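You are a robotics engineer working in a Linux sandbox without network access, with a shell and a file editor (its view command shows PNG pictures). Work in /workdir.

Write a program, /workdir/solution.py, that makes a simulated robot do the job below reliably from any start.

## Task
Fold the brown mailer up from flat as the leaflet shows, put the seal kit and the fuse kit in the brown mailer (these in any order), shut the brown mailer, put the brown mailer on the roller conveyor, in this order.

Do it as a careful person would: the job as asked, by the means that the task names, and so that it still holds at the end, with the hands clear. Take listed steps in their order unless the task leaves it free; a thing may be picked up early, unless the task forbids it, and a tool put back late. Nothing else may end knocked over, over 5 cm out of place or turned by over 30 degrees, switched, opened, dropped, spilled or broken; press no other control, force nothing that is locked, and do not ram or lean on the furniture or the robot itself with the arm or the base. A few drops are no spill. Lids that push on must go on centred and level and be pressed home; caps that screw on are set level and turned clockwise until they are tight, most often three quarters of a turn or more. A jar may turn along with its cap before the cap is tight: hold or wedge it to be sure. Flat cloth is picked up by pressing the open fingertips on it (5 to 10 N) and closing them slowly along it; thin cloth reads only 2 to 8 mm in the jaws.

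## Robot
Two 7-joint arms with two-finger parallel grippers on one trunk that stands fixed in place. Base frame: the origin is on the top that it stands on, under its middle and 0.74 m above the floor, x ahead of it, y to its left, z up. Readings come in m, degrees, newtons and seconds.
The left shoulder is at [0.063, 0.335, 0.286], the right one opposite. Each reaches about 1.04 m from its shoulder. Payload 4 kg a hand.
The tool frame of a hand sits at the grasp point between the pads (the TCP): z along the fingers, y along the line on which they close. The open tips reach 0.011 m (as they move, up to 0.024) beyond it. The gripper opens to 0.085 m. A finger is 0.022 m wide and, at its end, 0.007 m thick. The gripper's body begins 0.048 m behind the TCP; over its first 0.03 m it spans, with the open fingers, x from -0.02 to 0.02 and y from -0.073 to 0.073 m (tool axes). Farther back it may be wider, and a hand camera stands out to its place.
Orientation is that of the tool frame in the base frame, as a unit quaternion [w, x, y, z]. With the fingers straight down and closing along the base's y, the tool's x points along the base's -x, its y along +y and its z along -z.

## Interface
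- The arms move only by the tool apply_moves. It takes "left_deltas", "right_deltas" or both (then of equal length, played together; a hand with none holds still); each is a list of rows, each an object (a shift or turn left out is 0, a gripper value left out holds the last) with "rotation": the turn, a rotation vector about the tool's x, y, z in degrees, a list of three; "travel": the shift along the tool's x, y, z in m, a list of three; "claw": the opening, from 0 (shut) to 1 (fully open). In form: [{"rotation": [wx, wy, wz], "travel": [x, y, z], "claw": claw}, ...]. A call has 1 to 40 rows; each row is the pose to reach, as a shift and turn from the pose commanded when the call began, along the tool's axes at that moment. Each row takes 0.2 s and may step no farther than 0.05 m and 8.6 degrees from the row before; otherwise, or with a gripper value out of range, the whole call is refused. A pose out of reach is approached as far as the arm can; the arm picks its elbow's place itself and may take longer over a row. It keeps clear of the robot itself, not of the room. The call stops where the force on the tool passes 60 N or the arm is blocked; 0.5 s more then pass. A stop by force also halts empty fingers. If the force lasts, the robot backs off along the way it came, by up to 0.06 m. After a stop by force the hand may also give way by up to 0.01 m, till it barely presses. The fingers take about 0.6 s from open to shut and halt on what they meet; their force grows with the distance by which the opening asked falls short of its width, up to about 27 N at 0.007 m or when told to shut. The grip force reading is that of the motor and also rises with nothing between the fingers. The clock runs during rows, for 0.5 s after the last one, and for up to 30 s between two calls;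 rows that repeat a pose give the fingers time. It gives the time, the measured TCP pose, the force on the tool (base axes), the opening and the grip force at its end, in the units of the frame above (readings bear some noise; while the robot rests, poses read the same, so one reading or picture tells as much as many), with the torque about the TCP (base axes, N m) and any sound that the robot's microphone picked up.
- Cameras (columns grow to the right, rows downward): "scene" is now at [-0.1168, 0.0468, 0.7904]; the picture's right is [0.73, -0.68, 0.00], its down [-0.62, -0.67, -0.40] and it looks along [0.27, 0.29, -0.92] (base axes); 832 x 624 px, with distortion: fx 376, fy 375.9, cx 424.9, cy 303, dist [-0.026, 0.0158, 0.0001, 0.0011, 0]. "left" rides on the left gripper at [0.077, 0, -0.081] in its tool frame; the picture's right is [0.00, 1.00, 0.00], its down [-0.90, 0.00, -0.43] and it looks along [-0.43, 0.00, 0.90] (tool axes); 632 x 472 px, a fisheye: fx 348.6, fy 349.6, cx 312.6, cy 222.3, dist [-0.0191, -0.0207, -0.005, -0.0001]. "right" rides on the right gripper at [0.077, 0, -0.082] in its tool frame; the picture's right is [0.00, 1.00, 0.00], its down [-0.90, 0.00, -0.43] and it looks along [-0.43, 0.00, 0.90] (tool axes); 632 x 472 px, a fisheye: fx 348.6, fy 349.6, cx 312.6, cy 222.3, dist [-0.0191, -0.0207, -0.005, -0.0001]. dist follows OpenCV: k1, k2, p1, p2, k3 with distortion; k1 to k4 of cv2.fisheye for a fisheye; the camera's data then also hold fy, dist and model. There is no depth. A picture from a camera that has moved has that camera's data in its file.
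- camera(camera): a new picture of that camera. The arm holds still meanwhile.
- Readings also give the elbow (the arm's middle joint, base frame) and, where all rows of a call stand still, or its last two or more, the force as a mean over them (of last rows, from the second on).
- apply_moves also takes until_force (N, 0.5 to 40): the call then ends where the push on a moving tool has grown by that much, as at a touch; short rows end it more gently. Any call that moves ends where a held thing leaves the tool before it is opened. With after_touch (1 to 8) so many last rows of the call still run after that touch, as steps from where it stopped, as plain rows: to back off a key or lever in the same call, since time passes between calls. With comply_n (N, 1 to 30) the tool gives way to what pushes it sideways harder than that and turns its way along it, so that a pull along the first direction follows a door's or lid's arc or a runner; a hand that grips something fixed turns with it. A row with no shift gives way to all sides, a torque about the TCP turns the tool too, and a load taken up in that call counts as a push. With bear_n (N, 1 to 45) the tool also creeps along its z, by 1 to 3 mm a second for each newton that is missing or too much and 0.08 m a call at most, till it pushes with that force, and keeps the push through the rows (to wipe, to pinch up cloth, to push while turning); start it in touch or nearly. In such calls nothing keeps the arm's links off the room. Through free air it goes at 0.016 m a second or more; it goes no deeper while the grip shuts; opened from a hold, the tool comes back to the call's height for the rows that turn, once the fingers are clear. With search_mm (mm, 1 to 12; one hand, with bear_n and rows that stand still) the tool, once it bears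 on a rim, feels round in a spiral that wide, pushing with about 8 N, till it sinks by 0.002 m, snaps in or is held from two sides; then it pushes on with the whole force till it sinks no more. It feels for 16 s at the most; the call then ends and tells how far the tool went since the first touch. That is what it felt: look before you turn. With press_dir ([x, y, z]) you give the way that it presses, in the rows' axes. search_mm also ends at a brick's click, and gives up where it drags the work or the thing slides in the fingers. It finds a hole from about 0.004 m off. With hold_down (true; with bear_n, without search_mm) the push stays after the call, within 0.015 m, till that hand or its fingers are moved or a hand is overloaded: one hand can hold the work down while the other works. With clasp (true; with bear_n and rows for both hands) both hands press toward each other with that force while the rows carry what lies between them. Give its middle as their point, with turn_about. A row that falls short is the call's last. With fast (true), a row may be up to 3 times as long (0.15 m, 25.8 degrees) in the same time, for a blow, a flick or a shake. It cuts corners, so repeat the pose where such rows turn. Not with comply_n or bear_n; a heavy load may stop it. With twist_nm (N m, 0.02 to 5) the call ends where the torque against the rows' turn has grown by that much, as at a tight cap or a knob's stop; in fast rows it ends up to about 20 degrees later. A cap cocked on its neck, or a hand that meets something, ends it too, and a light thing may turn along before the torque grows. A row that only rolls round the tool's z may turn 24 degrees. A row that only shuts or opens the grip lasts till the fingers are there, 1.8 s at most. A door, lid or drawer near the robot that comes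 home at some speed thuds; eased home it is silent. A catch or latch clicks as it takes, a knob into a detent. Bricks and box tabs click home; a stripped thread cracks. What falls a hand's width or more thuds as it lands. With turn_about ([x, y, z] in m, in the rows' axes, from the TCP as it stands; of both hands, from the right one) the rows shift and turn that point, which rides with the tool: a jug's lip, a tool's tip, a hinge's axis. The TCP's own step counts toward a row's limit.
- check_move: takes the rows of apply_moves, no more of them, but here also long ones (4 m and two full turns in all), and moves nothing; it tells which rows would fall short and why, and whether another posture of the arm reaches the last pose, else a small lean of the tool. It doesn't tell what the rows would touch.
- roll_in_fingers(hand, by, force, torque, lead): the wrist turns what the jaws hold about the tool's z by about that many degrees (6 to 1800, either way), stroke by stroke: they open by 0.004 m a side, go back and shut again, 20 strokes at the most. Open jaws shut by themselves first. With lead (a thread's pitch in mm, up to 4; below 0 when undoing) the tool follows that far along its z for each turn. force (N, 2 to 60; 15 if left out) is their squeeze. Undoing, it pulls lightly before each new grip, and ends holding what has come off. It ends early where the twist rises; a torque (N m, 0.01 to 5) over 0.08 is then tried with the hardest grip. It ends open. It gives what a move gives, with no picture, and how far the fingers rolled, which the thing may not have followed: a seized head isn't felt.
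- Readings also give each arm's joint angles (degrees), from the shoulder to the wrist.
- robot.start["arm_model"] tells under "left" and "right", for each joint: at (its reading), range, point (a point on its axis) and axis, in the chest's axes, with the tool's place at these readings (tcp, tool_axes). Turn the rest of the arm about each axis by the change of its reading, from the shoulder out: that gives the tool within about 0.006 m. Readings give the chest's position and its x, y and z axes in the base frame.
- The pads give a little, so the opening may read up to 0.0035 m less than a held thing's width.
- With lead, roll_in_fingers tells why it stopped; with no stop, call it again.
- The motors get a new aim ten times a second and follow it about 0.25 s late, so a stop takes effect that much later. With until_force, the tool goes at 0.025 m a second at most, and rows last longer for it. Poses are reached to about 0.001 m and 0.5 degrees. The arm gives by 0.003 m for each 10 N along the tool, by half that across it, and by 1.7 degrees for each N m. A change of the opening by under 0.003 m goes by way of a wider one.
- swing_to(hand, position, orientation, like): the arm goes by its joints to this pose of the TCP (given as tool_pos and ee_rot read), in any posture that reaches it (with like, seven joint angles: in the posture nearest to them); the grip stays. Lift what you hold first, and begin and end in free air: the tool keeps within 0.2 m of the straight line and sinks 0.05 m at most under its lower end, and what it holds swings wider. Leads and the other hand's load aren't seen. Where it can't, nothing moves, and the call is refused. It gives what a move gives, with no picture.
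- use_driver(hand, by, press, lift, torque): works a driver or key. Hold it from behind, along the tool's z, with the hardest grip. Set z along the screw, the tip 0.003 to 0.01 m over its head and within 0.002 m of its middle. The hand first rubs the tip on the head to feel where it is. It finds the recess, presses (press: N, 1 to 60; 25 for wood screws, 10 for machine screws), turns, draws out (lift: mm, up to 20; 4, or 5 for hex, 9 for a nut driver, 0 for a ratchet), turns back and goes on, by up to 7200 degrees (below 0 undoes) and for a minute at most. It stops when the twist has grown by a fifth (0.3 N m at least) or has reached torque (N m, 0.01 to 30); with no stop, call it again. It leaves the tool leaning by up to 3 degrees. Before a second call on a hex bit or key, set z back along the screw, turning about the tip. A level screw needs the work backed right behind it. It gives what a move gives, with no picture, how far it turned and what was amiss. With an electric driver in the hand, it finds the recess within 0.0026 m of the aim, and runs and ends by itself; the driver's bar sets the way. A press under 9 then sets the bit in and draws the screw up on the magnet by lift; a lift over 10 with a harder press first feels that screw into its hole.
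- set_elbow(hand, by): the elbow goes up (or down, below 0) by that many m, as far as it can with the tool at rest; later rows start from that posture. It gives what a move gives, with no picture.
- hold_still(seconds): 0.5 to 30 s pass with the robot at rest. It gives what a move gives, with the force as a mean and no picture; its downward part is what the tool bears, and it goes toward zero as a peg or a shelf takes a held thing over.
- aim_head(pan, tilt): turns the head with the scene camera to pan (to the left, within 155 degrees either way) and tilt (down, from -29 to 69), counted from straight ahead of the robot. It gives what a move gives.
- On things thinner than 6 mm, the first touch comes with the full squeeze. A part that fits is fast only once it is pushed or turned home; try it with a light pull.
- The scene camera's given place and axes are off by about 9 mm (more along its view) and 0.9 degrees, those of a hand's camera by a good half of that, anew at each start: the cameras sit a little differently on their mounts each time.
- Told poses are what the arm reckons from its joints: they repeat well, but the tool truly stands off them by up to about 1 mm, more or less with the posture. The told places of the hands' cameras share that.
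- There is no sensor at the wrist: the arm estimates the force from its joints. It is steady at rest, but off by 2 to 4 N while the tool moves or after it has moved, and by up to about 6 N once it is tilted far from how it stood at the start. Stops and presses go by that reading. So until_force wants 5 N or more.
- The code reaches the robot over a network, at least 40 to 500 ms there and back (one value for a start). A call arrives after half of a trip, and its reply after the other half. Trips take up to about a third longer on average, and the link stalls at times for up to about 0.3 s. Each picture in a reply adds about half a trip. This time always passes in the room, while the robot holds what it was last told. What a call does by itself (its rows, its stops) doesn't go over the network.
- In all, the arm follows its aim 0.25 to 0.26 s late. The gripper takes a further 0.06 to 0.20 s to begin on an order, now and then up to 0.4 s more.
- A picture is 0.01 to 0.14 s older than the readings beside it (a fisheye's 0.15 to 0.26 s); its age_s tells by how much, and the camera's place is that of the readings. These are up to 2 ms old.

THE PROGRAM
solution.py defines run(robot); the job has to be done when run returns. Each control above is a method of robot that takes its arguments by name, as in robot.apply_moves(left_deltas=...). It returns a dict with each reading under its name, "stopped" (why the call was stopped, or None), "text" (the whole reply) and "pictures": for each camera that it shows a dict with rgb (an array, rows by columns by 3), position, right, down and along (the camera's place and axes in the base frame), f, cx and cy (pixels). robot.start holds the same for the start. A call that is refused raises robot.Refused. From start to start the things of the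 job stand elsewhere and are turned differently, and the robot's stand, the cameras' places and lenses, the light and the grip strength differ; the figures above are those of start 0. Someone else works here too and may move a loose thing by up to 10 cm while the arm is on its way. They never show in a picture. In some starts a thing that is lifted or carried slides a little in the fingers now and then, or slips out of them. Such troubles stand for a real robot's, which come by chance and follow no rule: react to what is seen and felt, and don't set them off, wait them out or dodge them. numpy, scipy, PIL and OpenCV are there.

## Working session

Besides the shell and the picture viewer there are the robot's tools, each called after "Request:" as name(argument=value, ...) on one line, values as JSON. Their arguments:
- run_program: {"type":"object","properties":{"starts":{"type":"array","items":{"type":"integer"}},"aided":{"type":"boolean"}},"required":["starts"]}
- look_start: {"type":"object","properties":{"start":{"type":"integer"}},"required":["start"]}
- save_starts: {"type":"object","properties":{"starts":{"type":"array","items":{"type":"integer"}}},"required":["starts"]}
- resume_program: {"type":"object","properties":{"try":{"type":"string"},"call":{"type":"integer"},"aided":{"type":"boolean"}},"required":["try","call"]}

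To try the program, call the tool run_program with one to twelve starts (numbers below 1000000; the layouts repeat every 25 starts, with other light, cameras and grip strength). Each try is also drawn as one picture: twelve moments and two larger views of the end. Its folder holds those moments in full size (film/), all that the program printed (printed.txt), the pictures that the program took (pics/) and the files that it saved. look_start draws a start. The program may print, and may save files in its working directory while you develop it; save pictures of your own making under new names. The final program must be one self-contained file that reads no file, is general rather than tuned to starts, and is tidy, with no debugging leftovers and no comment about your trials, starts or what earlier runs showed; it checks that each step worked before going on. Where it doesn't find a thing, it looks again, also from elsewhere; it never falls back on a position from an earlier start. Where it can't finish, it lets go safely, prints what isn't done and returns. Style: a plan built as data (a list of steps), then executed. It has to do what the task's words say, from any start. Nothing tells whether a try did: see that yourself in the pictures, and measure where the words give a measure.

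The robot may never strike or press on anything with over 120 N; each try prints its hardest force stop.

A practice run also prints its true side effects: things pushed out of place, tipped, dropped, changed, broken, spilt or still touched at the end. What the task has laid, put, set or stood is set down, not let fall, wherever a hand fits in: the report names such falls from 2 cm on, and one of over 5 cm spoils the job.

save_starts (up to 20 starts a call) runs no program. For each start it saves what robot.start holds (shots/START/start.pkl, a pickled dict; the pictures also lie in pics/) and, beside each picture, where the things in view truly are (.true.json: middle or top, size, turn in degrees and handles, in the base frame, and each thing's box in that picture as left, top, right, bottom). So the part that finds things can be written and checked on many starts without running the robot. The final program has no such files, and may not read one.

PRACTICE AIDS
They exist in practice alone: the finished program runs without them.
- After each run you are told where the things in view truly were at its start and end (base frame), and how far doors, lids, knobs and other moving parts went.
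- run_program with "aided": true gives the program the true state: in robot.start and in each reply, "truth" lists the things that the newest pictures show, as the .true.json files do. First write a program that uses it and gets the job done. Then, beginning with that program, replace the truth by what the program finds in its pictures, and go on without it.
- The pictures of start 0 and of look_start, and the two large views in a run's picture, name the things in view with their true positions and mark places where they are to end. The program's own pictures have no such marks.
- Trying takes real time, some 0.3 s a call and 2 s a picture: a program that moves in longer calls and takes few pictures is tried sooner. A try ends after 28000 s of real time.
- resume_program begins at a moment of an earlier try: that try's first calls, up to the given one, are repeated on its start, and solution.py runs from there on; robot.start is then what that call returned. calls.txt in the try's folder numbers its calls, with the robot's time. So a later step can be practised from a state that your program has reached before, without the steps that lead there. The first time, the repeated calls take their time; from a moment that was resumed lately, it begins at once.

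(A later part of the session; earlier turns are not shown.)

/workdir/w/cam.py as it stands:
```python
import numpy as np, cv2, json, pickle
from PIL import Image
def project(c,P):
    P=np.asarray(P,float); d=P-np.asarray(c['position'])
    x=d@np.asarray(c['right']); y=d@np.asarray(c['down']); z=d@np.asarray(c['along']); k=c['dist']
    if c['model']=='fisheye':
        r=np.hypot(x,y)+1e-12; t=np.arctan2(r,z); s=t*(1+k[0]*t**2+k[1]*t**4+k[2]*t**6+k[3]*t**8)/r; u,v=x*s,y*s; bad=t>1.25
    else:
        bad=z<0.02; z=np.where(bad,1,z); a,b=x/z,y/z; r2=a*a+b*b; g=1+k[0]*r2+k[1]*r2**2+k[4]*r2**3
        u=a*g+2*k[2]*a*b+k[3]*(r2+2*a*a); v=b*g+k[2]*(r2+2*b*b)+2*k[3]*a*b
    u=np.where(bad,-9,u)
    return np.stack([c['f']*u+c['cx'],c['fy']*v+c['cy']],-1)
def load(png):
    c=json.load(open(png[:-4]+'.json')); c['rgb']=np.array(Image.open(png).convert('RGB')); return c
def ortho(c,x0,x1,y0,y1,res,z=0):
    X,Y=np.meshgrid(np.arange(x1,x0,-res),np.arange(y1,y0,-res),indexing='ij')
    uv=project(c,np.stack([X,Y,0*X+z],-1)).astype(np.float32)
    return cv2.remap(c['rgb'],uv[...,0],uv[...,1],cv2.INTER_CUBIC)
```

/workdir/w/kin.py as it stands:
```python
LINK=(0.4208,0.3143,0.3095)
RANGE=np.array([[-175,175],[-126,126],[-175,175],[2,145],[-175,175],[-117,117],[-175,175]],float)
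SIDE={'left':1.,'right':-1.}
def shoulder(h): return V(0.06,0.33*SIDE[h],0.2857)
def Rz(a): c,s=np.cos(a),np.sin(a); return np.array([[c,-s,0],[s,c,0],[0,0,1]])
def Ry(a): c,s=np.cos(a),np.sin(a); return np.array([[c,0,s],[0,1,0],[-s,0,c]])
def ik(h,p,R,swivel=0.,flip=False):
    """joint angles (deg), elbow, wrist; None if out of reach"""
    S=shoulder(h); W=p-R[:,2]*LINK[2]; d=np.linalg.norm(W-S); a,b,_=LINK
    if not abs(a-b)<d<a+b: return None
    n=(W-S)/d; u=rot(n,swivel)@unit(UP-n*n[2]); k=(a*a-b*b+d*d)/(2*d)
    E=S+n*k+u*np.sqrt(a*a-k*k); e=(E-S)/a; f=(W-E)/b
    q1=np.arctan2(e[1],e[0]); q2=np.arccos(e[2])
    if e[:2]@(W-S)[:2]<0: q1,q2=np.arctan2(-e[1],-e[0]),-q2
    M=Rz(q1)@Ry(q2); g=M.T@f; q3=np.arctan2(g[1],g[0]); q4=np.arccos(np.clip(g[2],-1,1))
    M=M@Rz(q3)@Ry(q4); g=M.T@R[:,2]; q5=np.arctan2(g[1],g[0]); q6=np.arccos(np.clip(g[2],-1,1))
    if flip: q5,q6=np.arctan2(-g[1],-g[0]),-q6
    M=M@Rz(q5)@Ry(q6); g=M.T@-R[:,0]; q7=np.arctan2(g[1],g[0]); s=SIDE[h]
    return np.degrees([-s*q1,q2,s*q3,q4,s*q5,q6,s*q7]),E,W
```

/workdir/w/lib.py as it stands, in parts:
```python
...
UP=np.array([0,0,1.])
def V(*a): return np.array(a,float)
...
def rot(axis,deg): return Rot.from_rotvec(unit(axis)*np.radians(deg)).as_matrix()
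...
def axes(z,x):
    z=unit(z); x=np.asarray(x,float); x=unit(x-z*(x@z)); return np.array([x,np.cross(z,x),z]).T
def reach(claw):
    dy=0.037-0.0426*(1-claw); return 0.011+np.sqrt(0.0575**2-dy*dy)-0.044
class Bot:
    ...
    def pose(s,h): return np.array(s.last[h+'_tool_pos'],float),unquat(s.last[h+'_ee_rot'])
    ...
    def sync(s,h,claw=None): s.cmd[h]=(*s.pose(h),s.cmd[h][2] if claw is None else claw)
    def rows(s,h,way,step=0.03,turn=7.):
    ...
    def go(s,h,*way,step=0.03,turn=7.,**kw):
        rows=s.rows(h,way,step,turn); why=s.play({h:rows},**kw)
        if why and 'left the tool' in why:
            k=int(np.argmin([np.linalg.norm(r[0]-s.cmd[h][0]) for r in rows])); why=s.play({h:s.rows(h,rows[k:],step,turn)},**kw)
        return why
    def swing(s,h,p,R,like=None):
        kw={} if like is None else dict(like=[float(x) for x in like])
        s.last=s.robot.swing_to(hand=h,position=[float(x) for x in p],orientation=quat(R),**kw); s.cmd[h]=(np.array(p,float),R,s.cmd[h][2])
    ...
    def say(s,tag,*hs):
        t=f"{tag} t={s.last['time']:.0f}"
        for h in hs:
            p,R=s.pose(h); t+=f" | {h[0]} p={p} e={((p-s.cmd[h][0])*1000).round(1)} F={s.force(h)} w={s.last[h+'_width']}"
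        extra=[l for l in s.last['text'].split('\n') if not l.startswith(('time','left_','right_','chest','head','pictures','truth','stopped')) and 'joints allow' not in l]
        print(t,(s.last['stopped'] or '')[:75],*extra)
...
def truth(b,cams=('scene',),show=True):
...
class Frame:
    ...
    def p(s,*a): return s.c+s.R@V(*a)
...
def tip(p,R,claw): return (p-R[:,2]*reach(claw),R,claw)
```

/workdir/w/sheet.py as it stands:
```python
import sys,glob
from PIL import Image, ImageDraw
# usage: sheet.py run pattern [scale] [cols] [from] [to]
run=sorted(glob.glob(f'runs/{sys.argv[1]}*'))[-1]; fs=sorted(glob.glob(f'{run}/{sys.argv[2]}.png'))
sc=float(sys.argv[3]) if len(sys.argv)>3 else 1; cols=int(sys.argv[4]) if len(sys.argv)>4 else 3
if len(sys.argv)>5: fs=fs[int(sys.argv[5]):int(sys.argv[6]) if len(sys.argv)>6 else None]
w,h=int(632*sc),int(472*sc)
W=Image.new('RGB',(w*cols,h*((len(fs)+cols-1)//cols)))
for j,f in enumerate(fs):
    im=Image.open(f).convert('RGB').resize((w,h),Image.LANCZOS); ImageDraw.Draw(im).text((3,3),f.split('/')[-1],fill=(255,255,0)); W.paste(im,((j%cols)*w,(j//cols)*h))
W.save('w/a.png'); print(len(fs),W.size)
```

```bash
cd /workdir
python3 - <<'E'
s=open('w/lib.py').read()
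s=s.replace("""    def swing(s""","""    def fine(s,h,n=1):
        for _ in range(n):
            goal=s.cmd[h]; s.go(h,goal,goal); s.sync(h); s.go(h,goal,goal)
    def swing(s""")
s+='''
def finger(p,R,claw,x=0.,side=0.,out=0.0035):
    return (p-R@V(x,side*(0.0425*claw+out),reach(claw)),R,claw)
def frame(b,cam):
    d=truth(b,(cam,)); m=d['brown mailer']; return Frame(m['centre'],m['yaw'])
'''
open('w/lib.py','w').write(s)
E
cat > w/e1.py <<'E'
def run(robot):
    b=Bot(robot)
    F=frame(b,'scene'); H,h='right','left'
    R=axes(-UP+F.d(0.25,-0.15,0),F.d(0,1,0))
    b.go(H,tip(F.p(-0.05,0.02,0.12),R,0)); b.go(H,tip(F.p(-0.05,0.02,0.012),R,0))
    b.go(H,tip(F.p(-0.05,0.02,-0.01),R,0),until_force=6,step=0.002)
    b.go(H,*[(None,None,None)]*5,bear_n=20,hold_down=True); b.say('hold',H)
    c=0.5; R0=axes(-UP,F.d(0,-1,0)); A=np.sign(R0[:,1]@F.d(1,0,0))
    R=rot(UP,2.5)@R0
    xa=0.072
    P=lambda y,z,R: finger(F.p(xa,y,z),R,c,-0.011,A)
    b.go(h,P(-0.12,0.1,R)); b.go(h,P(-0.12,0.006,R)); b.fine(h)
    b.go(h,P(-0.12,-0.01,R),until_force=5,step=0.002); b.say('touch',h)
    z=b.pose(h)[0][2]-reach(c)+0.0005; print('z',z)
    b.go(h,P(-0.12,z,R),P(-0.12,z,R)); b.say('skim',h)
    b.go(h,P(-0.1085,z,R),step=0.003); b.say('edge',h); truth(b,(h,))
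    def arc(a,L=0.0545): return (-0.054-L*np.cos(np.radians(a)),z+L*np.sin(np.radians(a)))
    roll=lambda a: rot(F.d(0,-1,0),a)
    b.go(h,P(*arc(10),roll(9)@R),step=0.002,turn=2); b.say('roll',h); truth(b,(h,))
    R=rot(UP,-3)@roll(9)@R0
    y,zz=arc(10)
    b.go(h,P(y-0.0025,zz,R),turn=2); b.say('yaw',h); truth(b,(h,))
    P=lambda y,z,R: finger(F.p(xa-0.049,y,z),R,c,-0.011,-A)
    for a in (20,30):
        y,zz=arc(a); b.go(h,P(y,zz-0.008,R),step=0.003); b.say('arc',h); truth(b,(h,))
    for a in (45,70,90):
        b.go(h,P(-0.054-0.056*np.cos(np.radians(a)),0.022,R),step=0.005); b.say('push',h); truth(b,(h,))
        b.go(h,P(-0.116,0.004,R),step=0.01); truth(b,(h,))
E
cat w/lib.py w/kin.py w/e1.py > solution.py
```

```text
(no output)
```

Request:
run_program(starts=[22], aided=true)

```text
start 22: the program ran to its end; ended at 38 s after 33 calls; force stops 0; side effects: mailer is still touched; picture: runs/008_start22/film.png
truly, at the start (base frame, m): brown mailer middle [0.217, 0.152, 0.002], turned 112.0 degrees; seal kit middle [0.292, -0.174, 0.009], turned -92.0 degrees; brown mailer inside top [0.214, 0.15, 0.003], turned 112.0 degrees; fuse kit middle [0.153, -0.103, 0.009], turned -75.0 degrees; roller conveyor top [0.135, 0.575, 0.05], turned 90.0 degrees; brown mailer left front ear middle [0.334, 0.081, 0.002], turned to -0.0 degrees (shut 90.0, open 0.0); brown mailer left wall top middle [0.273, 0.012, 0.002], turned to 0.0 degrees (shut 90.0, open 0.0); brown mailer left inner wall middle [0.285, -0.018, 0.002], turned to 0.0 degrees (shut 90.0, open 0.0); brown mailer left outer wall middle [0.261, 0.042, 0.002], turned to -0.0 degrees (shut 90.0, open 0.0); brown mailer front wall middle [0.295, 0.183, 0.002], turned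 to 0.0 degrees (shut 90.0, open 0.0); first dispatch roller middle [0.337, 0.575, 0.038], turned to 0.0 degrees (shut 0.0, open 360.0); second dispatch roller middle [0.306, 0.575, 0.038], turned to 0.0 degrees (shut 0.0, open 360.0); third dispatch roller middle [0.275, 0.575, 0.038], turned to 0.0 degrees (shut 0.0, open 360.0); brown mailer left back ear middle [0.181, 0.02, 0.002], turned to 0.0 degrees (shut 90.0, open 0.0); fourth dispatch roller middle [0.244, 0.575, 0.038], turned to 0.0 degrees (shut 0.0, open 360.0); fifth dispatch roller middle [0.213, 0.575, 0.038], turned to 0.0 degrees (shut 0.0, open 360.0)
truly, at the end (base frame, m): brown mailer middle [0.213, 0.154, 0.002], turned 115.0 degrees; seal kit middle [0.292, -0.174, 0.009], turned -92.0 degrees; brown mailer inside top [0.209, 0.152, 0.003], turned 115.0 degrees; fuse kit middle [0.153, -0.103, 0.009], turned -75.0 degrees; roller conveyor top [0.135, 0.575, 0.05], turned 90.0 degrees; brown mailer front wall middle [0.289, 0.189, 0.002], turned to -0.0 degrees (shut 90.0, open 0.0); brown mailer left outer wall middle [0.262, 0.047, 0.002], turned to 0.0 degrees (shut 90.0, open 0.0); brown mailer left back ear middle [0.184, 0.021, 0.002], turned to 0.0 degrees (shut 90.0, open 0.0); brown mailer back wall middle [0.137, 0.119, 0.002], turned to 0.1 degrees (shut 90.0, open 0.0); brown mailer right front ear middle [0.242, 0.287, 0.002], turned to -0.0 degrees (shut 90.0, open 0.0); brown mailer left wall top middle [0.276, 0.017, 0.002], turned to -0.0 degrees (shut 90.0, open 0.0); brown mailer left front ear middle [0.333, 0.09, 0.002], turned to 0.0 degrees (shut 90.0, open 0.0); brown mailer left inner wall middle [0.289, -0.012, 0.002], turned to -0.0 degrees (shut 90.0, open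 0.0); brown mailer left lid wing middle [0.103, -0.005, 0.002], turned to 0.0 degrees (shut 90.0, open 0.0); brown mailer lid middle [0.063, 0.085, 0.002], turned to -0.1 degrees (shut 90.0, open 0.0); brown mailer right outer wall middle [0.164, 0.261, 0.002], turned to 0.2 degrees (shut 90.0, open 0.0)
truly, parts that move: brown mailer left front ear turns from 90 (shut) to 0 (open) degrees: -0 at the start, -0 to -0 on the way, 0 at the end; brown mailer left wall top turns from 90 (shut) to 0 (open) degrees: 0 at the start, 0 to 0 on the way, -0 at the end; brown mailer left inner wall turns from 90 (shut) to 0 (open) degrees: 0 at the start, 0 to 0 on the way, -0 at the end; brown mailer left outer wall turns from 90 (shut) to 0 (open) degrees: -0 at the start, -0 to -0 on the way, 0 at the end; brown mailer front wall turns from 90 (shut) to 0 (open) degrees: 0 at the start, 0 to 11.1 on the way, -0 at the end; first dispatch roller turns from 0 (shut) to 360 (open) degrees: 0 at the start, 0 to 0 on the way, 0 at the end; second dispatch roller turns from 0 (shut) to 360 (open) degrees: 0 at the start, 0 to 0 on the way, 0 at the end; third dispatch roller turns from 0 (shut) to 360 (open) degrees: 0 at the start, 0 to 0 on the way, 0 at the end
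   T [0.217, 0.152, 0.002] 112.0 0 F=0 LBe=0 LFe=-0 Li=0 Lo=-0 Lt=0
hold t=7 | r p=[0.2163 0.0919 0.0275] e=[0. 0. 0.] F=[-0.1 -8.4 19.2] w=0.0 
touch t=18 | l p=[0.321  0.2458 0.0222] e=[0. 0. 0.] F=[-0.2  0.1  1.6] w=0.0425 stopped in row 6 (left hand): the force on the tool changed by as much as w
z 0.00038490260335791475
skim t=18 | l p=[0.3227 0.2456 0.0225] e=[ 1.1 -0.2 -0.2] F=[ 0.4 -0.1  1.8] w=0.0425 
edge t=20 | l p=[0.3142 0.2432 0.023 ] e=[3.3 1.8 0.3] F=[6.2 5.4 1.5] w=0.0429 
   T [0.216, 0.153, 0.002] 112.0 0 B=0 F=0 LBe=0 LFe=0 Li=-0 Lw=0 Lo=0 Lt=-0 lid=-0 RFe=-0 Ro=0 Rt=-0
roll t=22 | l p=[0.3122 0.2386 0.0283] e=[0.9 0.4 0.2] F=[3.6 1.2 0. ] w=0.0421 
   T [0.215, 0.153, 0.002] 113.0 0 B=0 F=3 LBe=0 LFe=0 Li=-0 Lw=0 Lo=0 Lt=-0 lid=-0 RFe=-0 Ro=0 Rt=-0
yaw t=23 | l p=[0.3146 0.2384 0.0281] e=[2.9 1.2 0.1] F=[6.  4.2 0.2] w=0.0421 
   T [0.215, 0.153, 0.002] 113.0 0 B=0 F=3 LBe=0 LFe=0 Li=-0 Lw=0 Lo=0 Lt=-0 lid=-0 RFe=-0 Ro=0 Rt=-0
arc t=24 | l p=[0.3125 0.2375 0.0365] e=[ 3.   1.4 -0.4] F=[ 7.3  4.7 -1.3] w=0.0421 
   T [0.214, 0.153, 0.002] 114.0 0 B=0 F=11 LBe=0 LFe=0 Li=-0 Lw=0 Lo=0 Lt=-0 lid=-0 RFe=-0 Ro=0 Rt=-0
arc t=26 | l p=[0.306  0.2346 0.0457] e=[ 0.2 -0.   0.2] F=[3.  0.2 0. ] w=0.0425 
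   T [0.213, 0.154, 0.002] 115.0 0 B=0 F=-0 LBe=0 LFe=0 Li=-0 Lw=0 Lo=0 Lt=-0 lid=-0 RFe=-0 Ro=0 Rt=-0
push t=27 | l p=[0.2991 0.2314 0.0476] e=[ 0.4 -0.4 -0.3] F=[3.4 0.6 0.5] w=0.0425 
   T [0.213, 0.154, 0.002] 115.0 0 B=0 F=-0 LBe=0 LFe=0 Li=-0 Lw=0 Lo=0 Lt=-0 lid=-0 RFe=-0 Ro=0 Rt=-0
   T [0.213, 0.154, 0.002] 115.0 0 B=0 F=-0 LBe=0 LFe=0 Li=-0 Lw=0 Lo=0 Lt=-0 lid=-0 RBe=0 RFe=-0 Ro=0
push t=31 | l p=[0.2802 0.2235 0.0475] e=[ 0.4 -0.6 -0.4] F=[1.5 1.  1. ] w=0.0425 
   T [0.213, 0.154, 0.002] 115.0 0 B=0 F=-0 LBe=0 LFe=0 Li=-0 Lw=0 Lo=0 Lt=-0 lid=-0 RFe=-0 Ro=0 Rt=-0
   T [0.213, 0.154, 0.002] 115.0 0 B=0 F=-0 LBe=0 LFe=0 Li=-0 Lw=0 Lo=0 Lt=-0 lid=-0 RBe=0 RFe=-0 Ro=0
push t=36 | l p=[0.2628 0.2167 0.0479] e=[ 0.8 -0.2 -0. ] F=[ 2.3 -1.1 -0.1] w=0.0425 
   T [0.213, 0.154, 0.002] 115.0 0 B=0 F=-0 LBe=0 LFe=0 Li=-0 Lw=0 Lo=0 Lt=-0 lid=-0 RFe=-0 Ro=0 Rt=-0
   T [0.213, 0.154, 0.002] 115.0 0 B=0 F=-0 LBe=0 LFe=0 Li=-0 Lw=0 Lo=0 Lt=-0 lid=-0 RBe=0 RFe=-0 Ro=0
```

```bash
cd /workdir; cat > w/e1.py <<'E'
def run(robot):
    b=Bot(robot)
    F=frame(b,'scene'); H,h='right','left'
    R=axes(-UP+F.d(0,-0.2,0),F.d(0,1,0))
    b.go(H,tip(F.p(0.01,0.035,0.12),R,1)); b.go(H,tip(F.p(0.01,0.035,0.012),R,1))
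    b.go(H,tip(F.p(0.01,0.035,-0.01),R,1),until_force=6,step=0.002)
    b.go(H,*[(None,None,None)]*5,bear_n=20,hold_down=True,press_dir=(R.T@-UP).tolist()); b.say('hold',H)
    c=0.55; R0=axes(-UP,F.d(0,-1,0)); A=np.sign(R0[:,1]@F.d(1,0,0))
    R=rot(UP,6)@R0
    xa=0.028
    P=lambda y,z,R: finger(F.p(xa,y,z),R,c,-0.011,A)
    b.go(h,P(-0.12,0.1,R)); b.go(h,P(-0.12,0.006,R)); b.fine(h)
    b.go(h,P(-0.12,-0.01,R),until_force=5,step=0.002); b.say('touch',h)
    z=b.pose(h)[0][2]-reach(c)+0.0005; print('z',z)
    b.go(h,P(-0.12,z,R),P(-0.12,z,R)); b.say('skim',h)
    b.go(h,P(-0.1085,z,R),step=0.003); b.say('edge',h); truth(b,(h,))
    def arc(a,L=0.0545): return (-0.054-L*np.cos(np.radians(a)),z+L*np.sin(np.radians(a)))
    roll=lambda a: rot(F.d(0,-1,0),a)
    b.go(h,P(*arc(10),roll(9)@R),step=0.002,turn=2); b.say('roll',h); truth(b,(h,))
    R=roll(9)@R0
    y,zz=arc(10)
    b.go(h,P(y,zz,R),turn=2); b.say('yaw',h); truth(b,(h,))
    R=rot(UP,-6)@roll(9)@R0
    P=lambda y,z,R: finger(F.p(xa-0.053,y,z),R,c,-0.011,-A)
    b.go(h,P(y,zz-0.0085,R),turn=2); b.say('yaw2',h); truth(b,(h,))
    for a in (20,30):
        y,zz=arc(a); b.go(h,P(y,zz-0.0085,R),step=0.003); b.say('arc',h); truth(b,(h,))
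    R=rot(F.d(1,0,0),12)@R0
    for a in (45,70,90):
        b.go(h,P(-0.054-0.056*np.cos(np.radians(a)),0.022,R),step=0.005,turn=3); b.say('push',h); truth(b,(h,))
        b.go(h,P(-0.116,0.006,R),step=0.01); truth(b,(h,))
E
cat w/lib.py w/kin.py w/e1.py > solution.py
```

```text
(no output)
```

Request:
run_program(starts=[22], aided=true)

```text
start 22: the program ran to its end; ended at 41 s after 35 calls; force stops 0; side effects: mailer is still touched; picture: runs/009_start22/film.png
truly, at the start (base frame, m): brown mailer middle [0.217, 0.152, 0.002], turned 112.0 degrees; seal kit middle [0.292, -0.174, 0.009], turned -92.0 degrees; brown mailer inside top [0.214, 0.15, 0.003], turned 112.0 degrees; fuse kit middle [0.153, -0.103, 0.009], turned -75.0 degrees; roller conveyor top [0.135, 0.575, 0.05], turned 90.0 degrees; brown mailer left front ear middle [0.334, 0.081, 0.002], turned to -0.0 degrees (shut 90.0, open 0.0); brown mailer left wall top middle [0.273, 0.012, 0.002], turned to 0.0 degrees (shut 90.0, open 0.0); brown mailer left inner wall middle [0.285, -0.018, 0.002], turned to 0.0 degrees (shut 90.0, open 0.0); brown mailer left outer wall middle [0.261, 0.042, 0.002], turned to -0.0 degrees (shut 90.0, open 0.0); brown mailer front wall middle [0.295, 0.183, 0.002], turned to 0.0 degrees (shut 90.0, open 0.0); first dispatch roller middle [0.337, 0.575, 0.038], turned to 0.0 degrees (shut 0.0, open 360.0); second dispatch roller middle [0.306, 0.575, 0.038], turned to 0.0 degrees (shut 0.0, open 360.0); third dispatch roller middle [0.275, 0.575, 0.038], turned to 0.0 degrees (shut 0.0, open 360.0); brown mailer left back ear middle [0.181, 0.02, 0.002], turned to 0.0 degrees (shut 90.0, open 0.0); fourth dispatch roller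 middle [0.244, 0.575, 0.038], turned to 0.0 degrees (shut 0.0, open 360.0); fifth dispatch roller middle [0.213, 0.575, 0.038], turned to 0.0 degrees (shut 0.0, open 360.0)
truly, at the end (base frame, m): brown mailer middle [0.206, 0.148, 0.002], turned 112.0 degrees; seal kit middle [0.292, -0.174, 0.009], turned -92.0 degrees; brown mailer inside top [0.202, 0.147, 0.003], turned 112.0 degrees; fuse kit middle [0.153, -0.103, 0.009], turned -75.0 degrees; brown mailer back wall middle [0.128, 0.117, 0.002], turned to 0.1 degrees (shut 90.0, open 0.0); brown mailer front wall middle [0.279, 0.178, 0.018], turned to 33.2 degrees (shut 90.0, open 0.0); brown mailer right outer wall middle [0.162, 0.258, 0.002], turned to 0.3 degrees (shut 90.0, open 0.0); brown mailer right back ear middle [0.089, 0.218, 0.002], turned to 0.3 degrees (shut 90.0, open 0.0); brown mailer right front ear middle [0.237, 0.278, 0.017], turned to -0.0 degrees (shut 90.0, open 0.0); brown mailer left front ear middle [0.318, 0.077, 0.017], turned to -0.0 degrees (shut 90.0, open 0.0); brown mailer left back ear middle [0.17, 0.017, 0.002], turned to 0.5 degrees (shut 90.0, open 0.0); brown mailer left outer wall middle [0.25, 0.039, 0.002], turned to 0.8 degrees (shut 90.0, open 0.0); brown mailer lid middle [0.052, 0.086, 0.002], turned to -0.1 degrees (shut 90.0, open 0.0); brown mailer right wall top middle [0.149, 0.288, 0.002], turned to -0.2 degrees (shut 90.0, open 0.0); brown mailer right lid wing middle [0.015, 0.178, 0.002], turned to 0.0 degrees (shut 90.0, open 0.0); brown mailer left wall top middle [0.262, 0.008, 0.002], turned to -0.0 degrees (shut 90.0, open 0.0)
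truly, parts that move: brown mailer left front ear turns from 90 (shut) to 0 (open) degrees: -0 at the start, -0 to -0 on the way, -0 at the end; brown mailer left wall top turns from 90 (shut) to 0 (open) degrees: 0 at the start, 0 to 0 on the way, -0 at the end; brown mailer left inner wall turns from 90 (shut) to 0 (open) degrees: 0 at the start, 0 to 0 on the way, 0 at the end; brown mailer left outer wall turns from 90 (shut) to 0 (open) degrees: -0 at the start, -0 to 0.8 on the way, 0.8 at the end; brown mailer front wall turns from 90 (shut) to 0 (open) degrees: 0 at the start, 0 to 71 on the way, 33.2 at the end; first dispatch roller turns from 0 (shut) to 360 (open) degrees: 0 at the start, 0 to 0 on the way, 0 at the end; second dispatch roller turns from 0 (shut) to 360 (open) degrees: 0 at the start, 0 to 0 on the way, 0 at the end; third dispatch roller turns from 0 (shut) to 360 (open) degrees: 0 at the start, 0 to 0 on the way, 0 at the end
   T [0.217, 0.152, 0.002] 112.0 0 F=0 LBe=0 LFe=-0 Li=0 Lo=-0 Lt=0
hold t=7 | r p=[0.179  0.148  0.0158] e=[0. 0. 0.] F=[ 0.9 -4.  20.4] w=0.0854 
touch t=18 | l p=[0.3415 0.2039 0.0216] e=[0. 0. 0.] F=[ 0.4 -0.1  1.2] w=0.0468 stopped in row 5 (left hand): the force on the tool changed by as much as w
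z 0.0004342785650824836
skim t=18 | l p=[0.3392 0.2044 0.0215] e=[-0.9  0.1 -0.6] F=[0.4 0.9 1. ] w=0.0468 
edge t=20 | l p=[0.3331 0.2018 0.0224] e=[3.7 1.8 0.3] F=[8.3 7.1 1. ] w=0.0472 
   T [0.217, 0.152, 0.002] 112.0 0 B=0 F=0 LBe=0 LFe=-0 Lo=0 Lt=-0 lid=-0 RBe=0 RFe=-0 Rw=0 Ro=0 Rt=-0
roll t=22 | l p=[0.3334 0.1984 0.0275] e=[3.6 1.5 0.2] F=[ 8.1  4.3 -0.7] w=0.0468 
   T [0.217, 0.152, 0.002] 112.0 1 B=1 F=7 LBe=0 LFe=-0 Lo=0 Lt=-0 lid=-0 RBe=0 RFe=-0 Rw=0 Ro=0 Rt=-0
yaw t=23 | l p=[0.3314 0.1961 0.0277] e=[3.6 1.4 0.6] F=[9.8 4.6 0.3] w=0.0472 
   T [0.217, 0.152, 0.003] 112.0 1 B=1 F=7 LBe=0 LFe=-0 Lo=0 Lt=-0 lid=-0 RBe=0 RFe=-0 Rw=0 Ro=0 Rt=-0
yaw2 t=24 | l p=[0.3338 0.1953 0.0273] e=[3.4 0.9 0.3] F=[9.1 3.4 0.2] w=0.0464 
   T [0.217, 0.152, 0.002] 112.0 1 B=1 F=7 LBe=0 LFe=-0 Lo=0 Lt=-0 lid=-0 RBe=0 RFe=-0 Rw=0 Ro=0 Rt=-0
arc t=26 | l p=[0.3327 0.1948 0.0365] e=[4.6 1.3 0.3] F=[11.6  4.9 -0.2] w=0.0464 
   T [0.216, 0.152, 0.005] 112.0 4 B=4 F=8 LBe=0 LFe=-0 Lo=0 Lt=-0 lid=-0 RBe=0 RFe=-0 Rw=0 Ro=0 Rt=-0
arc t=27 | l p=[0.3306 0.1936 0.0457] e=[6.2 1.6 0.9] F=[15.2  5.6  0.4] w=0.0464 
   T [0.216, 0.151, 0.007] 111.0 6 B=6 F=12 LBe=0 LFe=-0 Lo=1 Lt=-0 lid=-0 RBe=0 RFe=-0 Rw=0 Ro=1 Rt=-0
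push t=29 | l p=[0.3234 0.1959 0.0428] e=[6.2 1.4 1.9] F=[11.5  5.1  3.9] w=0.0468 
   T [0.214, 0.151, 0.002] 112.0 0 B=0 F=32 LBe=0 LFe=-0 Lo=1 Lt=-0 lid=-0 RBe=0 RFe=-0 Rw=0 Ro=1 Rt=-0
   T [0.214, 0.152, 0.002] 112.0 0 B=0 F=12 LBe=0 LFe=-0 Lo=1 Lt=-0 lid=-0 RBe=0 RFe=-0 Rw=0 Ro=1 Rt=-0
push t=34 | l p=[0.3041 0.1875 0.0432] e=[5.8 0.6 2.3] F=[10.7  4.4  4.6] w=0.0468 
   T [0.206, 0.148, 0.002] 112.0 0 B=0 F=47 LBe=0 LFe=-0 Lo=1 Lt=-0 lid=-0 RBe=0 RFe=-0 Rw=0 Ro=0 Rt=-0
   T [0.206, 0.148, 0.002] 112.0 0 B=0 F=20 LBe=0 LFe=-0 Lo=1 Lt=-0 lid=-0 RBe=0 RFe=-0 Rw=0 Ro=0 Rt=-0
push t=38 | l p=[0.2821 0.1798 0.0417] e=[1.6 0.1 0.8] F=[7.  2.5 3.1] w=0.0468 
   T [0.206, 0.148, 0.002] 112.0 0 B=0 F=71 LBe=0 LFe=-0 Lo=1 Lt=-0 lid=-0 RBe=0 RFe=-0 Rw=0 Ro=0 Rt=-0
   T [0.206, 0.148, 0.002] 112.0 0 B=0 F=33 LBe=0 LFe=-0 Lo=1 Lt=-0 lid=-0 RBe=0 RFe=-0 Rw=0 Ro=0 Rt=-0
```

```bash
cd /workdir
cat > w/e1.py <<'E'
def run(robot):
    b=Bot(robot)
    H,h='right','left'
    F=frame(b,h)
    R=b.cmd[H][1]
    b.go(H,(b.cmd[H][0]+0.01*UP,None,1)); b.sync(H)
    b.go(H,tip(F.p(0.0,0.025,0.008),R,1))
    b.go(H,tip(F.p(0.0,0.025,-0.01),R,1),until_force=6,step=0.002)
    b.go(H,*[(None,None,None)]*5,bear_n=30,hold_down=True,press_dir=(R.T@-UP).tolist()); b.say('hold',H)
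    c=0.55; R0=axes(-UP,F.d(0,-1,0)); R=rot(F.d(1,0,0),22)@R0
    def P(a,r=0.046):
        a=np.radians(a); return finger(F.p(0,-0.054-r*np.cos(a)-0.0015*np.sin(a),0.0015+r*np.sin(a)-0.0015*np.cos(a)),R,c,-0.011,0)
    b.go(h,finger(F.p(0,-0.116,0.02),R,c,-0.011,0))
    for a,wait in ((90,0),(90,20),(120,0),(150,0),(172,0)):
        b.go(h,*[P(x) for x in np.linspace(45,a,12)]); 
        if wait: b.last=robot.hold_still(seconds=wait)
        b.go(h,*[(None,None,None)]*3)
        b.say('push %d'%a,h); truth(b,(h,))
        b.go(h,*[P(x) for x in np.linspace(a,35,8)]); b.go(h,*[(None,None,None)]*3); b.say('free',h); truth(b,(h,))
    b.last=robot.hold_still(seconds=30); truth(b,(h,))
E
cat w/lib.py w/kin.py w/e1.py > solution.py
```

```text
(no output)
```

Request:
resume_program(try="009_start22", call=35, aided=true)

```text
start 22: the program ran to its end; ended at 141 s after 42 calls; force stops 0; side effects: mailer is still touched; picture: runs/010_start22/film.png
truly, at the start (base frame, m): brown mailer middle [0.217, 0.152, 0.002], turned 112.0 degrees; seal kit middle [0.292, -0.174, 0.009], turned -92.0 degrees; brown mailer inside top [0.214, 0.15, 0.003], turned 112.0 degrees; fuse kit middle [0.153, -0.103, 0.009], turned -75.0 degrees; roller conveyor top [0.135, 0.575, 0.05], turned 90.0 degrees; brown mailer left front ear middle [0.334, 0.081, 0.002], turned to -0.0 degrees (shut 90.0, open 0.0); brown mailer left wall top middle [0.273, 0.012, 0.002], turned to 0.0 degrees (shut 90.0, open 0.0); brown mailer left inner wall middle [0.285, -0.018, 0.002], turned to 0.0 degrees (shut 90.0, open 0.0); brown mailer left outer wall middle [0.261, 0.042, 0.002], turned to -0.0 degrees (shut 90.0, open 0.0); brown mailer front wall middle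 [0.295, 0.183, 0.002], turned to 0.0 degrees (shut 90.0, open 0.0); first dispatch roller middle [0.337, 0.575, 0.038], turned to 0.0 degrees (shut 0.0, open 360.0); second dispatch roller middle [0.306, 0.575, 0.038], turned to 0.0 degrees (shut 0.0, open 360.0); third dispatch roller middle [0.275, 0.575, 0.038], turned to 0.0 degrees (shut 0.0, open 360.0); brown mailer left back ear middle [0.181, 0.02, 0.002], turned to 0.0 degrees (shut 90.0, open 0.0); fourth dispatch roller middle [0.244, 0.575, 0.038], turned to 0.0 degrees (shut 0.0, open 360.0); fifth dispatch roller middle [0.213, 0.575, 0.038], turned to 0.0 degrees (shut 0.0, open 360.0)
truly, at the end (base frame, m): brown mailer middle [0.208, 0.15, 0.002], turned 112.0 degrees; seal kit middle [0.292, -0.174, 0.009], turned -92.0 degrees; brown mailer inside top [0.205, 0.149, 0.003], turned 112.0 degrees; fuse kit middle [0.153, -0.103, 0.009], turned -75.0 degrees; brown mailer front wall middle [0.259, 0.171, 0.031], turned to 88.7 degrees (shut 90.0, open 0.0); brown mailer back wall middle [0.131, 0.119, 0.002], turned to 0.1 degrees (shut 90.0, open 0.0); brown mailer left front ear middle [0.311, 0.08, 0.029], turned to -37.8 degrees (shut 90.0, open 0.0); brown mailer right front ear middle [0.234, 0.272, 0.029], turned to -37.8 degrees (shut 90.0, open 0.0); brown mailer right back ear middle [0.092, 0.221, 0.002], turned to 0.3 degrees (shut 90.0, open 0.0); brown mailer right outer wall middle [0.164, 0.26, 0.002], turned to 0.1 degrees (shut 90.0, open 0.0); brown mailer left back ear middle [0.173, 0.019, 0.002], turned to 0.5 degrees (shut 90.0, open 0.0); brown mailer left outer wall middle [0.252, 0.041, 0.002], turned to 0.1 degrees (shut 90.0, open 0.0); brown mailer lid middle [0.055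, 0.089, 0.002], turned to -0.1 degrees (shut 90.0, open 0.0); brown mailer right wall top middle [0.152, 0.29, 0.002], turned to -0.2 degrees (shut 90.0, open 0.0); brown mailer left wall top middle [0.264, 0.01, 0.002], turned to -0.0 degrees (shut 90.0, open 0.0); brown mailer right lid wing middle [0.018, 0.18, 0.002], turned to 0.0 degrees (shut 90.0, open 0.0)
truly, parts that move: brown mailer left front ear turns from 90 (shut) to 0 (open) degrees: -0 at the start, -75.6 to -0 on the way, -37.8 at the end; brown mailer left wall top turns from 90 (shut) to 0 (open) degrees: 0 at the start, 0 to 0 on the way, -0 at the end; brown mailer left inner wall turns from 90 (shut) to 0 (open) degrees: 0 at the start, 0 to 0 on the way, 0 at the end; brown mailer left outer wall turns from 90 (shut) to 0 (open) degrees: -0 at the start, -0 to 0.8 on the way, 0.1 at the end; brown mailer front wall turns from 90 (shut) to 0 (open) degrees: 0 at the start, 0 to 160.4 on the way, 88.7 at the end; first dispatch roller turns from 0 (shut) to 360 (open) degrees: 0 at the start, 0 to 0 on the way, 0 at the end; second dispatch roller turns from 0 (shut) to 360 (open) degrees: 0 at the start, 0 to 0 on the way, 0 at the end; third dispatch roller turns from 0 (shut) to 360 (open) degrees: 0 at the start, 0 to 0 on the way, 0 at the end
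   T [0.206, 0.148, 0.002] 112.0 0 B=0 F=33 LBe=0 LFe=-0 Lo=1 Lt=-0 lid=-0 RBe=0 RFe=-0 Rw=0 Ro=0 Rt=-0
hold t=47 | r p=[0.1809 0.1387 0.0154] e=[0. 0. 0.] F=[-1.9 -8.2 29.3] w=0.0854 
push 90 t=52 | l p=[0.2756 0.176  0.0633] e=[ 1.2  0.3 -0.2] F=[5.6 0.1 0.5] w=0.0468 
   T [0.208, 0.149, 0.002] 112.0 0 B=0 F=91 LBe=0 LFe=-0 Lo=0 Lt=-0 lid=-0 RBe=0 RFe=-0 Rw=0 Ro=0 Rt=-0
free t=56 | l p=[0.3084 0.1894 0.043 ] e=[-0.4 -0.1  0.4] F=[1.9 0.6 0.8] w=0.0468 
   T [0.208, 0.149, 0.002] 112.0 0 B=0 F=47 LBe=0 LFe=-0 Lo=0 Lt=-0 lid=-0 RBe=0 RFe=-0 Rw=0 Ro=0 Rt=-0
push 90 t=80 | l p=[0.2748 0.1762 0.0634] e=[ 0.4  0.5 -0.1] F=[6.2 4.3 0.8] w=0.0468 
   T [0.208, 0.149, 0.002] 112.0 0 B=0 F=92 LBe=0 LFe=-0 Lo=0 Lt=-0 lid=-0 RBe=0 RFe=-0 Rw=0 Ro=0 Rt=-0
free t=84 | l p=[0.3081 0.1896 0.0428] e=[-0.7  0.1  0.2] F=[ 0.8  2.2 -0.3] w=0.0468 
   T [0.208, 0.149, 0.002] 112.0 0 B=0 F=53 LBe=0 LFe=-0 Lo=0 Lt=-0 lid=-0 RBe=0 RFe=-0 Rw=0 Ro=0 Rt=-0
push 120 t=88 | l p=[0.2537 0.167  0.0586] e=[0.8 0.  0.5] F=[5.5 2.6 0.8] w=0.0468 
   T [0.208, 0.15, 0.002] 112.0 0 B=0 F=122 LBe=0 LFe=-0 Lo=0 Lt=-0 lid=-0 RBe=0 RFe=-0 Rw=0 Ro=0 Rt=-0
free t=92 | l p=[0.3084 0.1895 0.0427] e=[-0.4 -0.   0.1] F=[0.9 0.9 1. ] w=0.0468 
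   T [0.208, 0.15, 0.002] 112.0 0 B=0 F=65 LBe=0 LFe=-0 Lo=0 Lt=-0 lid=-0 RBe=0 RFe=-0 Rw=0 Ro=0 Rt=-0
push 150 t=96 | l p=[0.2397 0.1611 0.0447] e=[2.9 0.7 2.9] F=[9.6 4.6 9.3] w=0.0476 
   T [0.208, 0.15, 0.002] 112.0 0 B=0 F=146 LBe=0 LFe=-26 Lo=0 Lt=-0 lid=-0 RBe=0 RFe=-26 Rw=0 Ro=0 Rt=-0
free t=101 | l p=[0.309  0.1892 0.0423] e=[ 0.2 -0.3 -0.3] F=[1.7 0.8 0.9] w=0.0468 
   T [0.208, 0.15, 0.002] 112.0 0 B=0 F=78 LBe=0 LFe=-9 Lo=0 Lt=-0 lid=-0 RBe=0 RFe=-9 Rw=0 Ro=0 Rt=-0
push 172 t=105 | l p=[0.2342 0.1596 0.0343] e=[3.2 1.5 8.9] F=[ 7.7  3.7 27.6] w=0.0491 
   T [0.208, 0.15, 0.002] 112.0 0 B=0 F=160 LBe=0 LFe=-76 Lo=0 Lt=-0 lid=-0 RBe=0 RFe=-76 Rw=0 Ro=0 Rt=-0
free t=110 | l p=[0.3088 0.1899 0.0421] e=[ 0.   0.4 -0.5] F=[1.  0.7 0.2] w=0.0468 
   T [0.208, 0.15, 0.002] 112.0 0 B=0 F=89 LBe=0 LFe=-38 Lo=0 Lt=-0 lid=-0 RBe=0 RFe=-38 Rw=0 Ro=0 Rt=-0
   T [0.208, 0.15, 0.002] 112.0 0 B=0 F=89 LBe=0 LFe=-38 Lo=0 Lt=-0 lid=-0 RBe=0 RFe=-38 Rw=0 Ro=0 Rt=-0
```

```bash
cd /workdir
python3 - <<'E'
import json
for i in range(25):
  for c in ['scene','left','right']:
    for x in json.load(open(f'/workdir/shots/{i}/pics/000_{c}.true.json'))['things']:
        if 'mailer' in x['name'] and abs(x.get('now',0))>0.3: print(i,x['name'],x['now'])
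E
cat >> w/kin.py <<'E'
def joints_along(h,rows):
    qs=[]
    for p,R,_ in rows:
        r=ik(h,p,R)
        if r is None: return None
        qs.append(r[0])
    return np.degrees(np.unwrap(np.radians(qs),axis=0))
def excess(h,rows,q0=None):
    q=joints_along(h,rows)
    if q is None: return 999.
    if q0 is not None: q[:,6]+=360*np.round((q0[6]-q[0,6])/360)
    return float(max((q-RANGE[:,1]).max(),(RANGE[:,0]-q).max()))
def travel(b,h,goal,high=0.0):
    """up, across (turning whichever way the wrist allows), and down to goal"""
    p0,R0,c0=b.cmd[h]; p1,R1,c1=goal; z=max(high,p0[2],p1[2]); best=None
    w=Rot.from_matrix(R1@R0.T).as_quat(); tw=(np.degrees(2*np.arctan2(w[2],w[3]))+180)%360-180
    for yaw in (tw,tw-360*np.sign(tw)):
        rest=Rot.from_matrix((rot(UP,yaw)@R0).T@R1).as_rotvec()
        for bow in (0,0.06,0.12,0.2):
            a,e=V(*p0[:2],z),V(*p1[:2],z); n=int(max(np.linalg.norm(e-a)*(1+3*bow)/0.04,abs(yaw)/7,np.degrees(np.linalg.norm(rest))/5,1))+1
            way=[(a,R0,c0)]+[(a+(e-a)*t+V(bow*np.sin(np.pi*t),0,0),rot(UP,yaw*t)@R0@Rot.from_rotvec(rest*t).as_matrix(),c1) for t in np.linspace(0,1,n+1)[1:]]+[goal]
            cost=10*max(0,excess(h,[b.cmd[h]]+b.rows(h,way,0.045,8),b.last[h+'_joint angles'])+2)+bow*50+abs(yaw)/100
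            if best is None or cost<best[0]: best=cost,way
    if best[0]>15: print('travel excess',h,round(best[0]))
    return b.go(h,*best[1],step=0.045,turn=8)
E
cat > w/ph.py <<'E'
X,Y=V(1,0,0),V(0,1,0)
STILL=(None,None,None)
def aim(F,cam,lean=(0,0)):
    """fingers down, camera toward cam, top leaning by (toward x, toward y) degrees of frame F"""
    R=axes(-UP,cam); a=np.hypot(*lean)
    return F.R@(rot(V(-lean[1],lean[0],0),a)@R if a else R)
def hold(b,h,F,x,y,R,claw,N=30,high=0.15):
    travel(b,h,tip(F.p(x,y,0.08),R,claw),high); b.go(h,tip(F.p(x,y,0.012),R,claw))
    b.go(h,tip(F.p(x,y,-0.01),R,claw),until_force=6,step=0.002)
    b.go(h,*[STILL]*5,bear_n=N,hold_down=True,press_dir=(R.T@-UP).tolist()); b.say('hold',h)
def unhold(b,h,up=0.1):
    b.go(h,(b.cmd[h][0]+0.015*UP,None,None),STILL); b.sync(h); b.go(h,(b.cmd[h][0]+up*UP,None,None))
def polar(a,r): return r*np.cos(np.radians(a)),r*np.sin(np.radians(a))
def ledge(b,h,G,L,c=0.55,high=0.15):
    """G: frame at the hinge, panel along -y, L long. Ends with the edge on finger B, 10 mm up."""
    R0=aim(G,-Y); A=np.sign(R0[:,1]@G.d(1,0,0)); half=0.0425*c+0.0035
    R=rot(UP,6)@R0
    P=lambda y,z,R: finger(G.p(half,y,z),R,c,-0.011,A)
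    travel(b,h,P(-L-0.008,0.08,R),high); b.go(h,P(-L-0.008,0.006,R)); b.fine(h)
    b.go(h,P(-L-0.008,-0.003,R),until_force=5,step=0.002); b.say('touch',h)
    z=max(b.pose(h)[0][2]-reach(c),-0.001)+0.0005
    b.go(h,P(-L-0.008,z,R),STILL,P(-L+0.003,z,R),step=0.003); b.say('edge',h)
    roll=rot(G.d(0,-1,0),9); y=-L+0.0035
    b.go(h,P(y,z+0.0095,roll@R),P(y,z+0.0095,roll@R0),finger(G.p(-half,y,z+0.001),rot(UP,-6)@roll@R0,c,-0.011,-A),step=0.002,turn=2); b.say('ledge',h)
    return R0,A,half
def front_wall(b,F,H,h):
    hold(b,H,F,0,0.025,aim(F,Y,(0,11)),1)
    G=Frame(F.p(0,-0.054,0),F.yaw); L=0.0585; c=0.55
    R0,A,half=ledge(b,h,G,L,c); truth(b,(h,))
    way=[]
    for a in (20,30,40,50,60,70):
        t=min(1,(a-10)/30); R=rot(G.d(1,0,0),min(22,(a-10)*0.6))@rot(UP,-6*(1-t))@rot(G.d(0,-1,0),9*(1-t))@R0
        y,z=polar(a,L-0.003*(1-t)); way.append(finger(G.p(-half,-y,z+0.0015)+R[:,2]*0.009,R,c,-0.011,-A))
    b.go(h,*way,step=0.004,turn=3); b.say('70',h); truth(b,(h,))
    def P(a,r=0.047):
        y,z=polar(a,r); dz,dy=polar(a,0.0015); return finger(G.p(0,-y-dy,0.0015+z-dz),R,c,-0.011,0)
    b.go(h,*[P(a) for a in np.linspace(80,152,12)],*[STILL]*25); b.say('over',h); truth(b,(h,))
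    b.go(h,*[P(a) for a in np.linspace(150,65,8)]); truth(b,(h,))
    b.go(h,(b.cmd[h][0]+0.08*UP,None,None)); unhold(b,H)
def carry(b,h,F,T,cam=1,lean=8):
    """pinch the front wall and slide the blank from frame F to T"""
    P=lambda F,z,c: tip(F.p(0.03,-0.054-z*np.tan(np.radians(lean)),z),aim(F,cam*X,(0,-lean)),c)
    travel(b,h,P(F,0.09,0.45),0.15); b.go(h,P(F,0.03,0.45)); b.go(h,P(F,0.03,0),STILL,STILL); b.say('pinch',h)
    b.go(h,*[P(Frame(F.c+(T.c-F.c)*t,F.yaw+(T.yaw-F.yaw)*t),0.03,0) for t in np.linspace(0,1,30)]); b.say('slid',h)
    b.go(h,P(T,0.03,0.45),STILL,STILL); b.go(h,P(T,0.1,0.45))
def back_wall(b,F,H,h):
    hold(b,H,F,0,-0.018,aim(F,-Y,(0,-15)),1)
    G=Frame(F.p(0,0.054,0),F.yaw+180); L=0.215; c=0.55
    R0,A,half=ledge(b,h,G,L,c); truth(b,(h,))
    way=[]
    for a,r,lean in ((6,0.211,4),(10,0.210,12),(16,0.209,25),(24,0.208,38),(32,0.206,48),(40,0.204,52)):
        t=min(1,a/16); R=rot(G.d(1,0,0),lean)@rot(UP,-6*(1-t))@rot(G.d(0,-1,0),9*(1-t))@R0
        y,z=polar(a,r); way.append(finger(G.p(-half,-y,z+0.0015)+R[:,2]*0.011,R,c,-0.011,-A))
    b.go(h,*way,step=0.008,turn=3); b.say('40',h); truth(b,(h,'scene'))
    def P(a,r,lean):
        y,z=polar(a,r); dz,dy=polar(a,0.0015); return finger(G.p(0,-y-dy,0.0015+z-dz),rot(G.d(1,0,0),lean)@R0,c,-0.011,0)
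    b.go(h,P(48,0.16,52),P(58,0.11,52),P(72,0.052,50),step=0.008,turn=3); b.say('72',h); truth(b,(h,'scene'))
    b.go(h,*[P(a,0.047,50-(a-72)*0.2) for a in np.linspace(80,152,16)],*[STILL]*24); b.say('over',h,H); truth(b,(h,'scene'))
    b.go(h,*[P(a,0.047,50-(a-72)*0.2) for a in np.linspace(150,75,8)]); b.go(h,P(25,0.17,45)); truth(b,(h,'scene'))
    b.go(h,P(45,0.3,20)); unhold(b,H,0.2)
E
cat > w/e1.py <<'E'
def run(robot):
    b=Bot(robot)
    F=frame(b,'scene')
    front_wall(b,F,'right','left')
    F=frame(b,'left')
    travel(b,'left',(V(0.42,0.4,0.25),axes(-UP,X),0.5))
    carry(b,'right',F,Frame((0.28,0.07),-45))
    F=frame(b,'right')
    back_wall(b,F,'right','left')
    frame(b,'right')
E
cat > w/mk <<'E'
cd /workdir; cat w/lib.py w/kin.py w/ph.py w/e1.py > solution.py; python3 -m py_compile solution.py
E
chmod +x w/mk; w/mk
```

```text
(no output)
```

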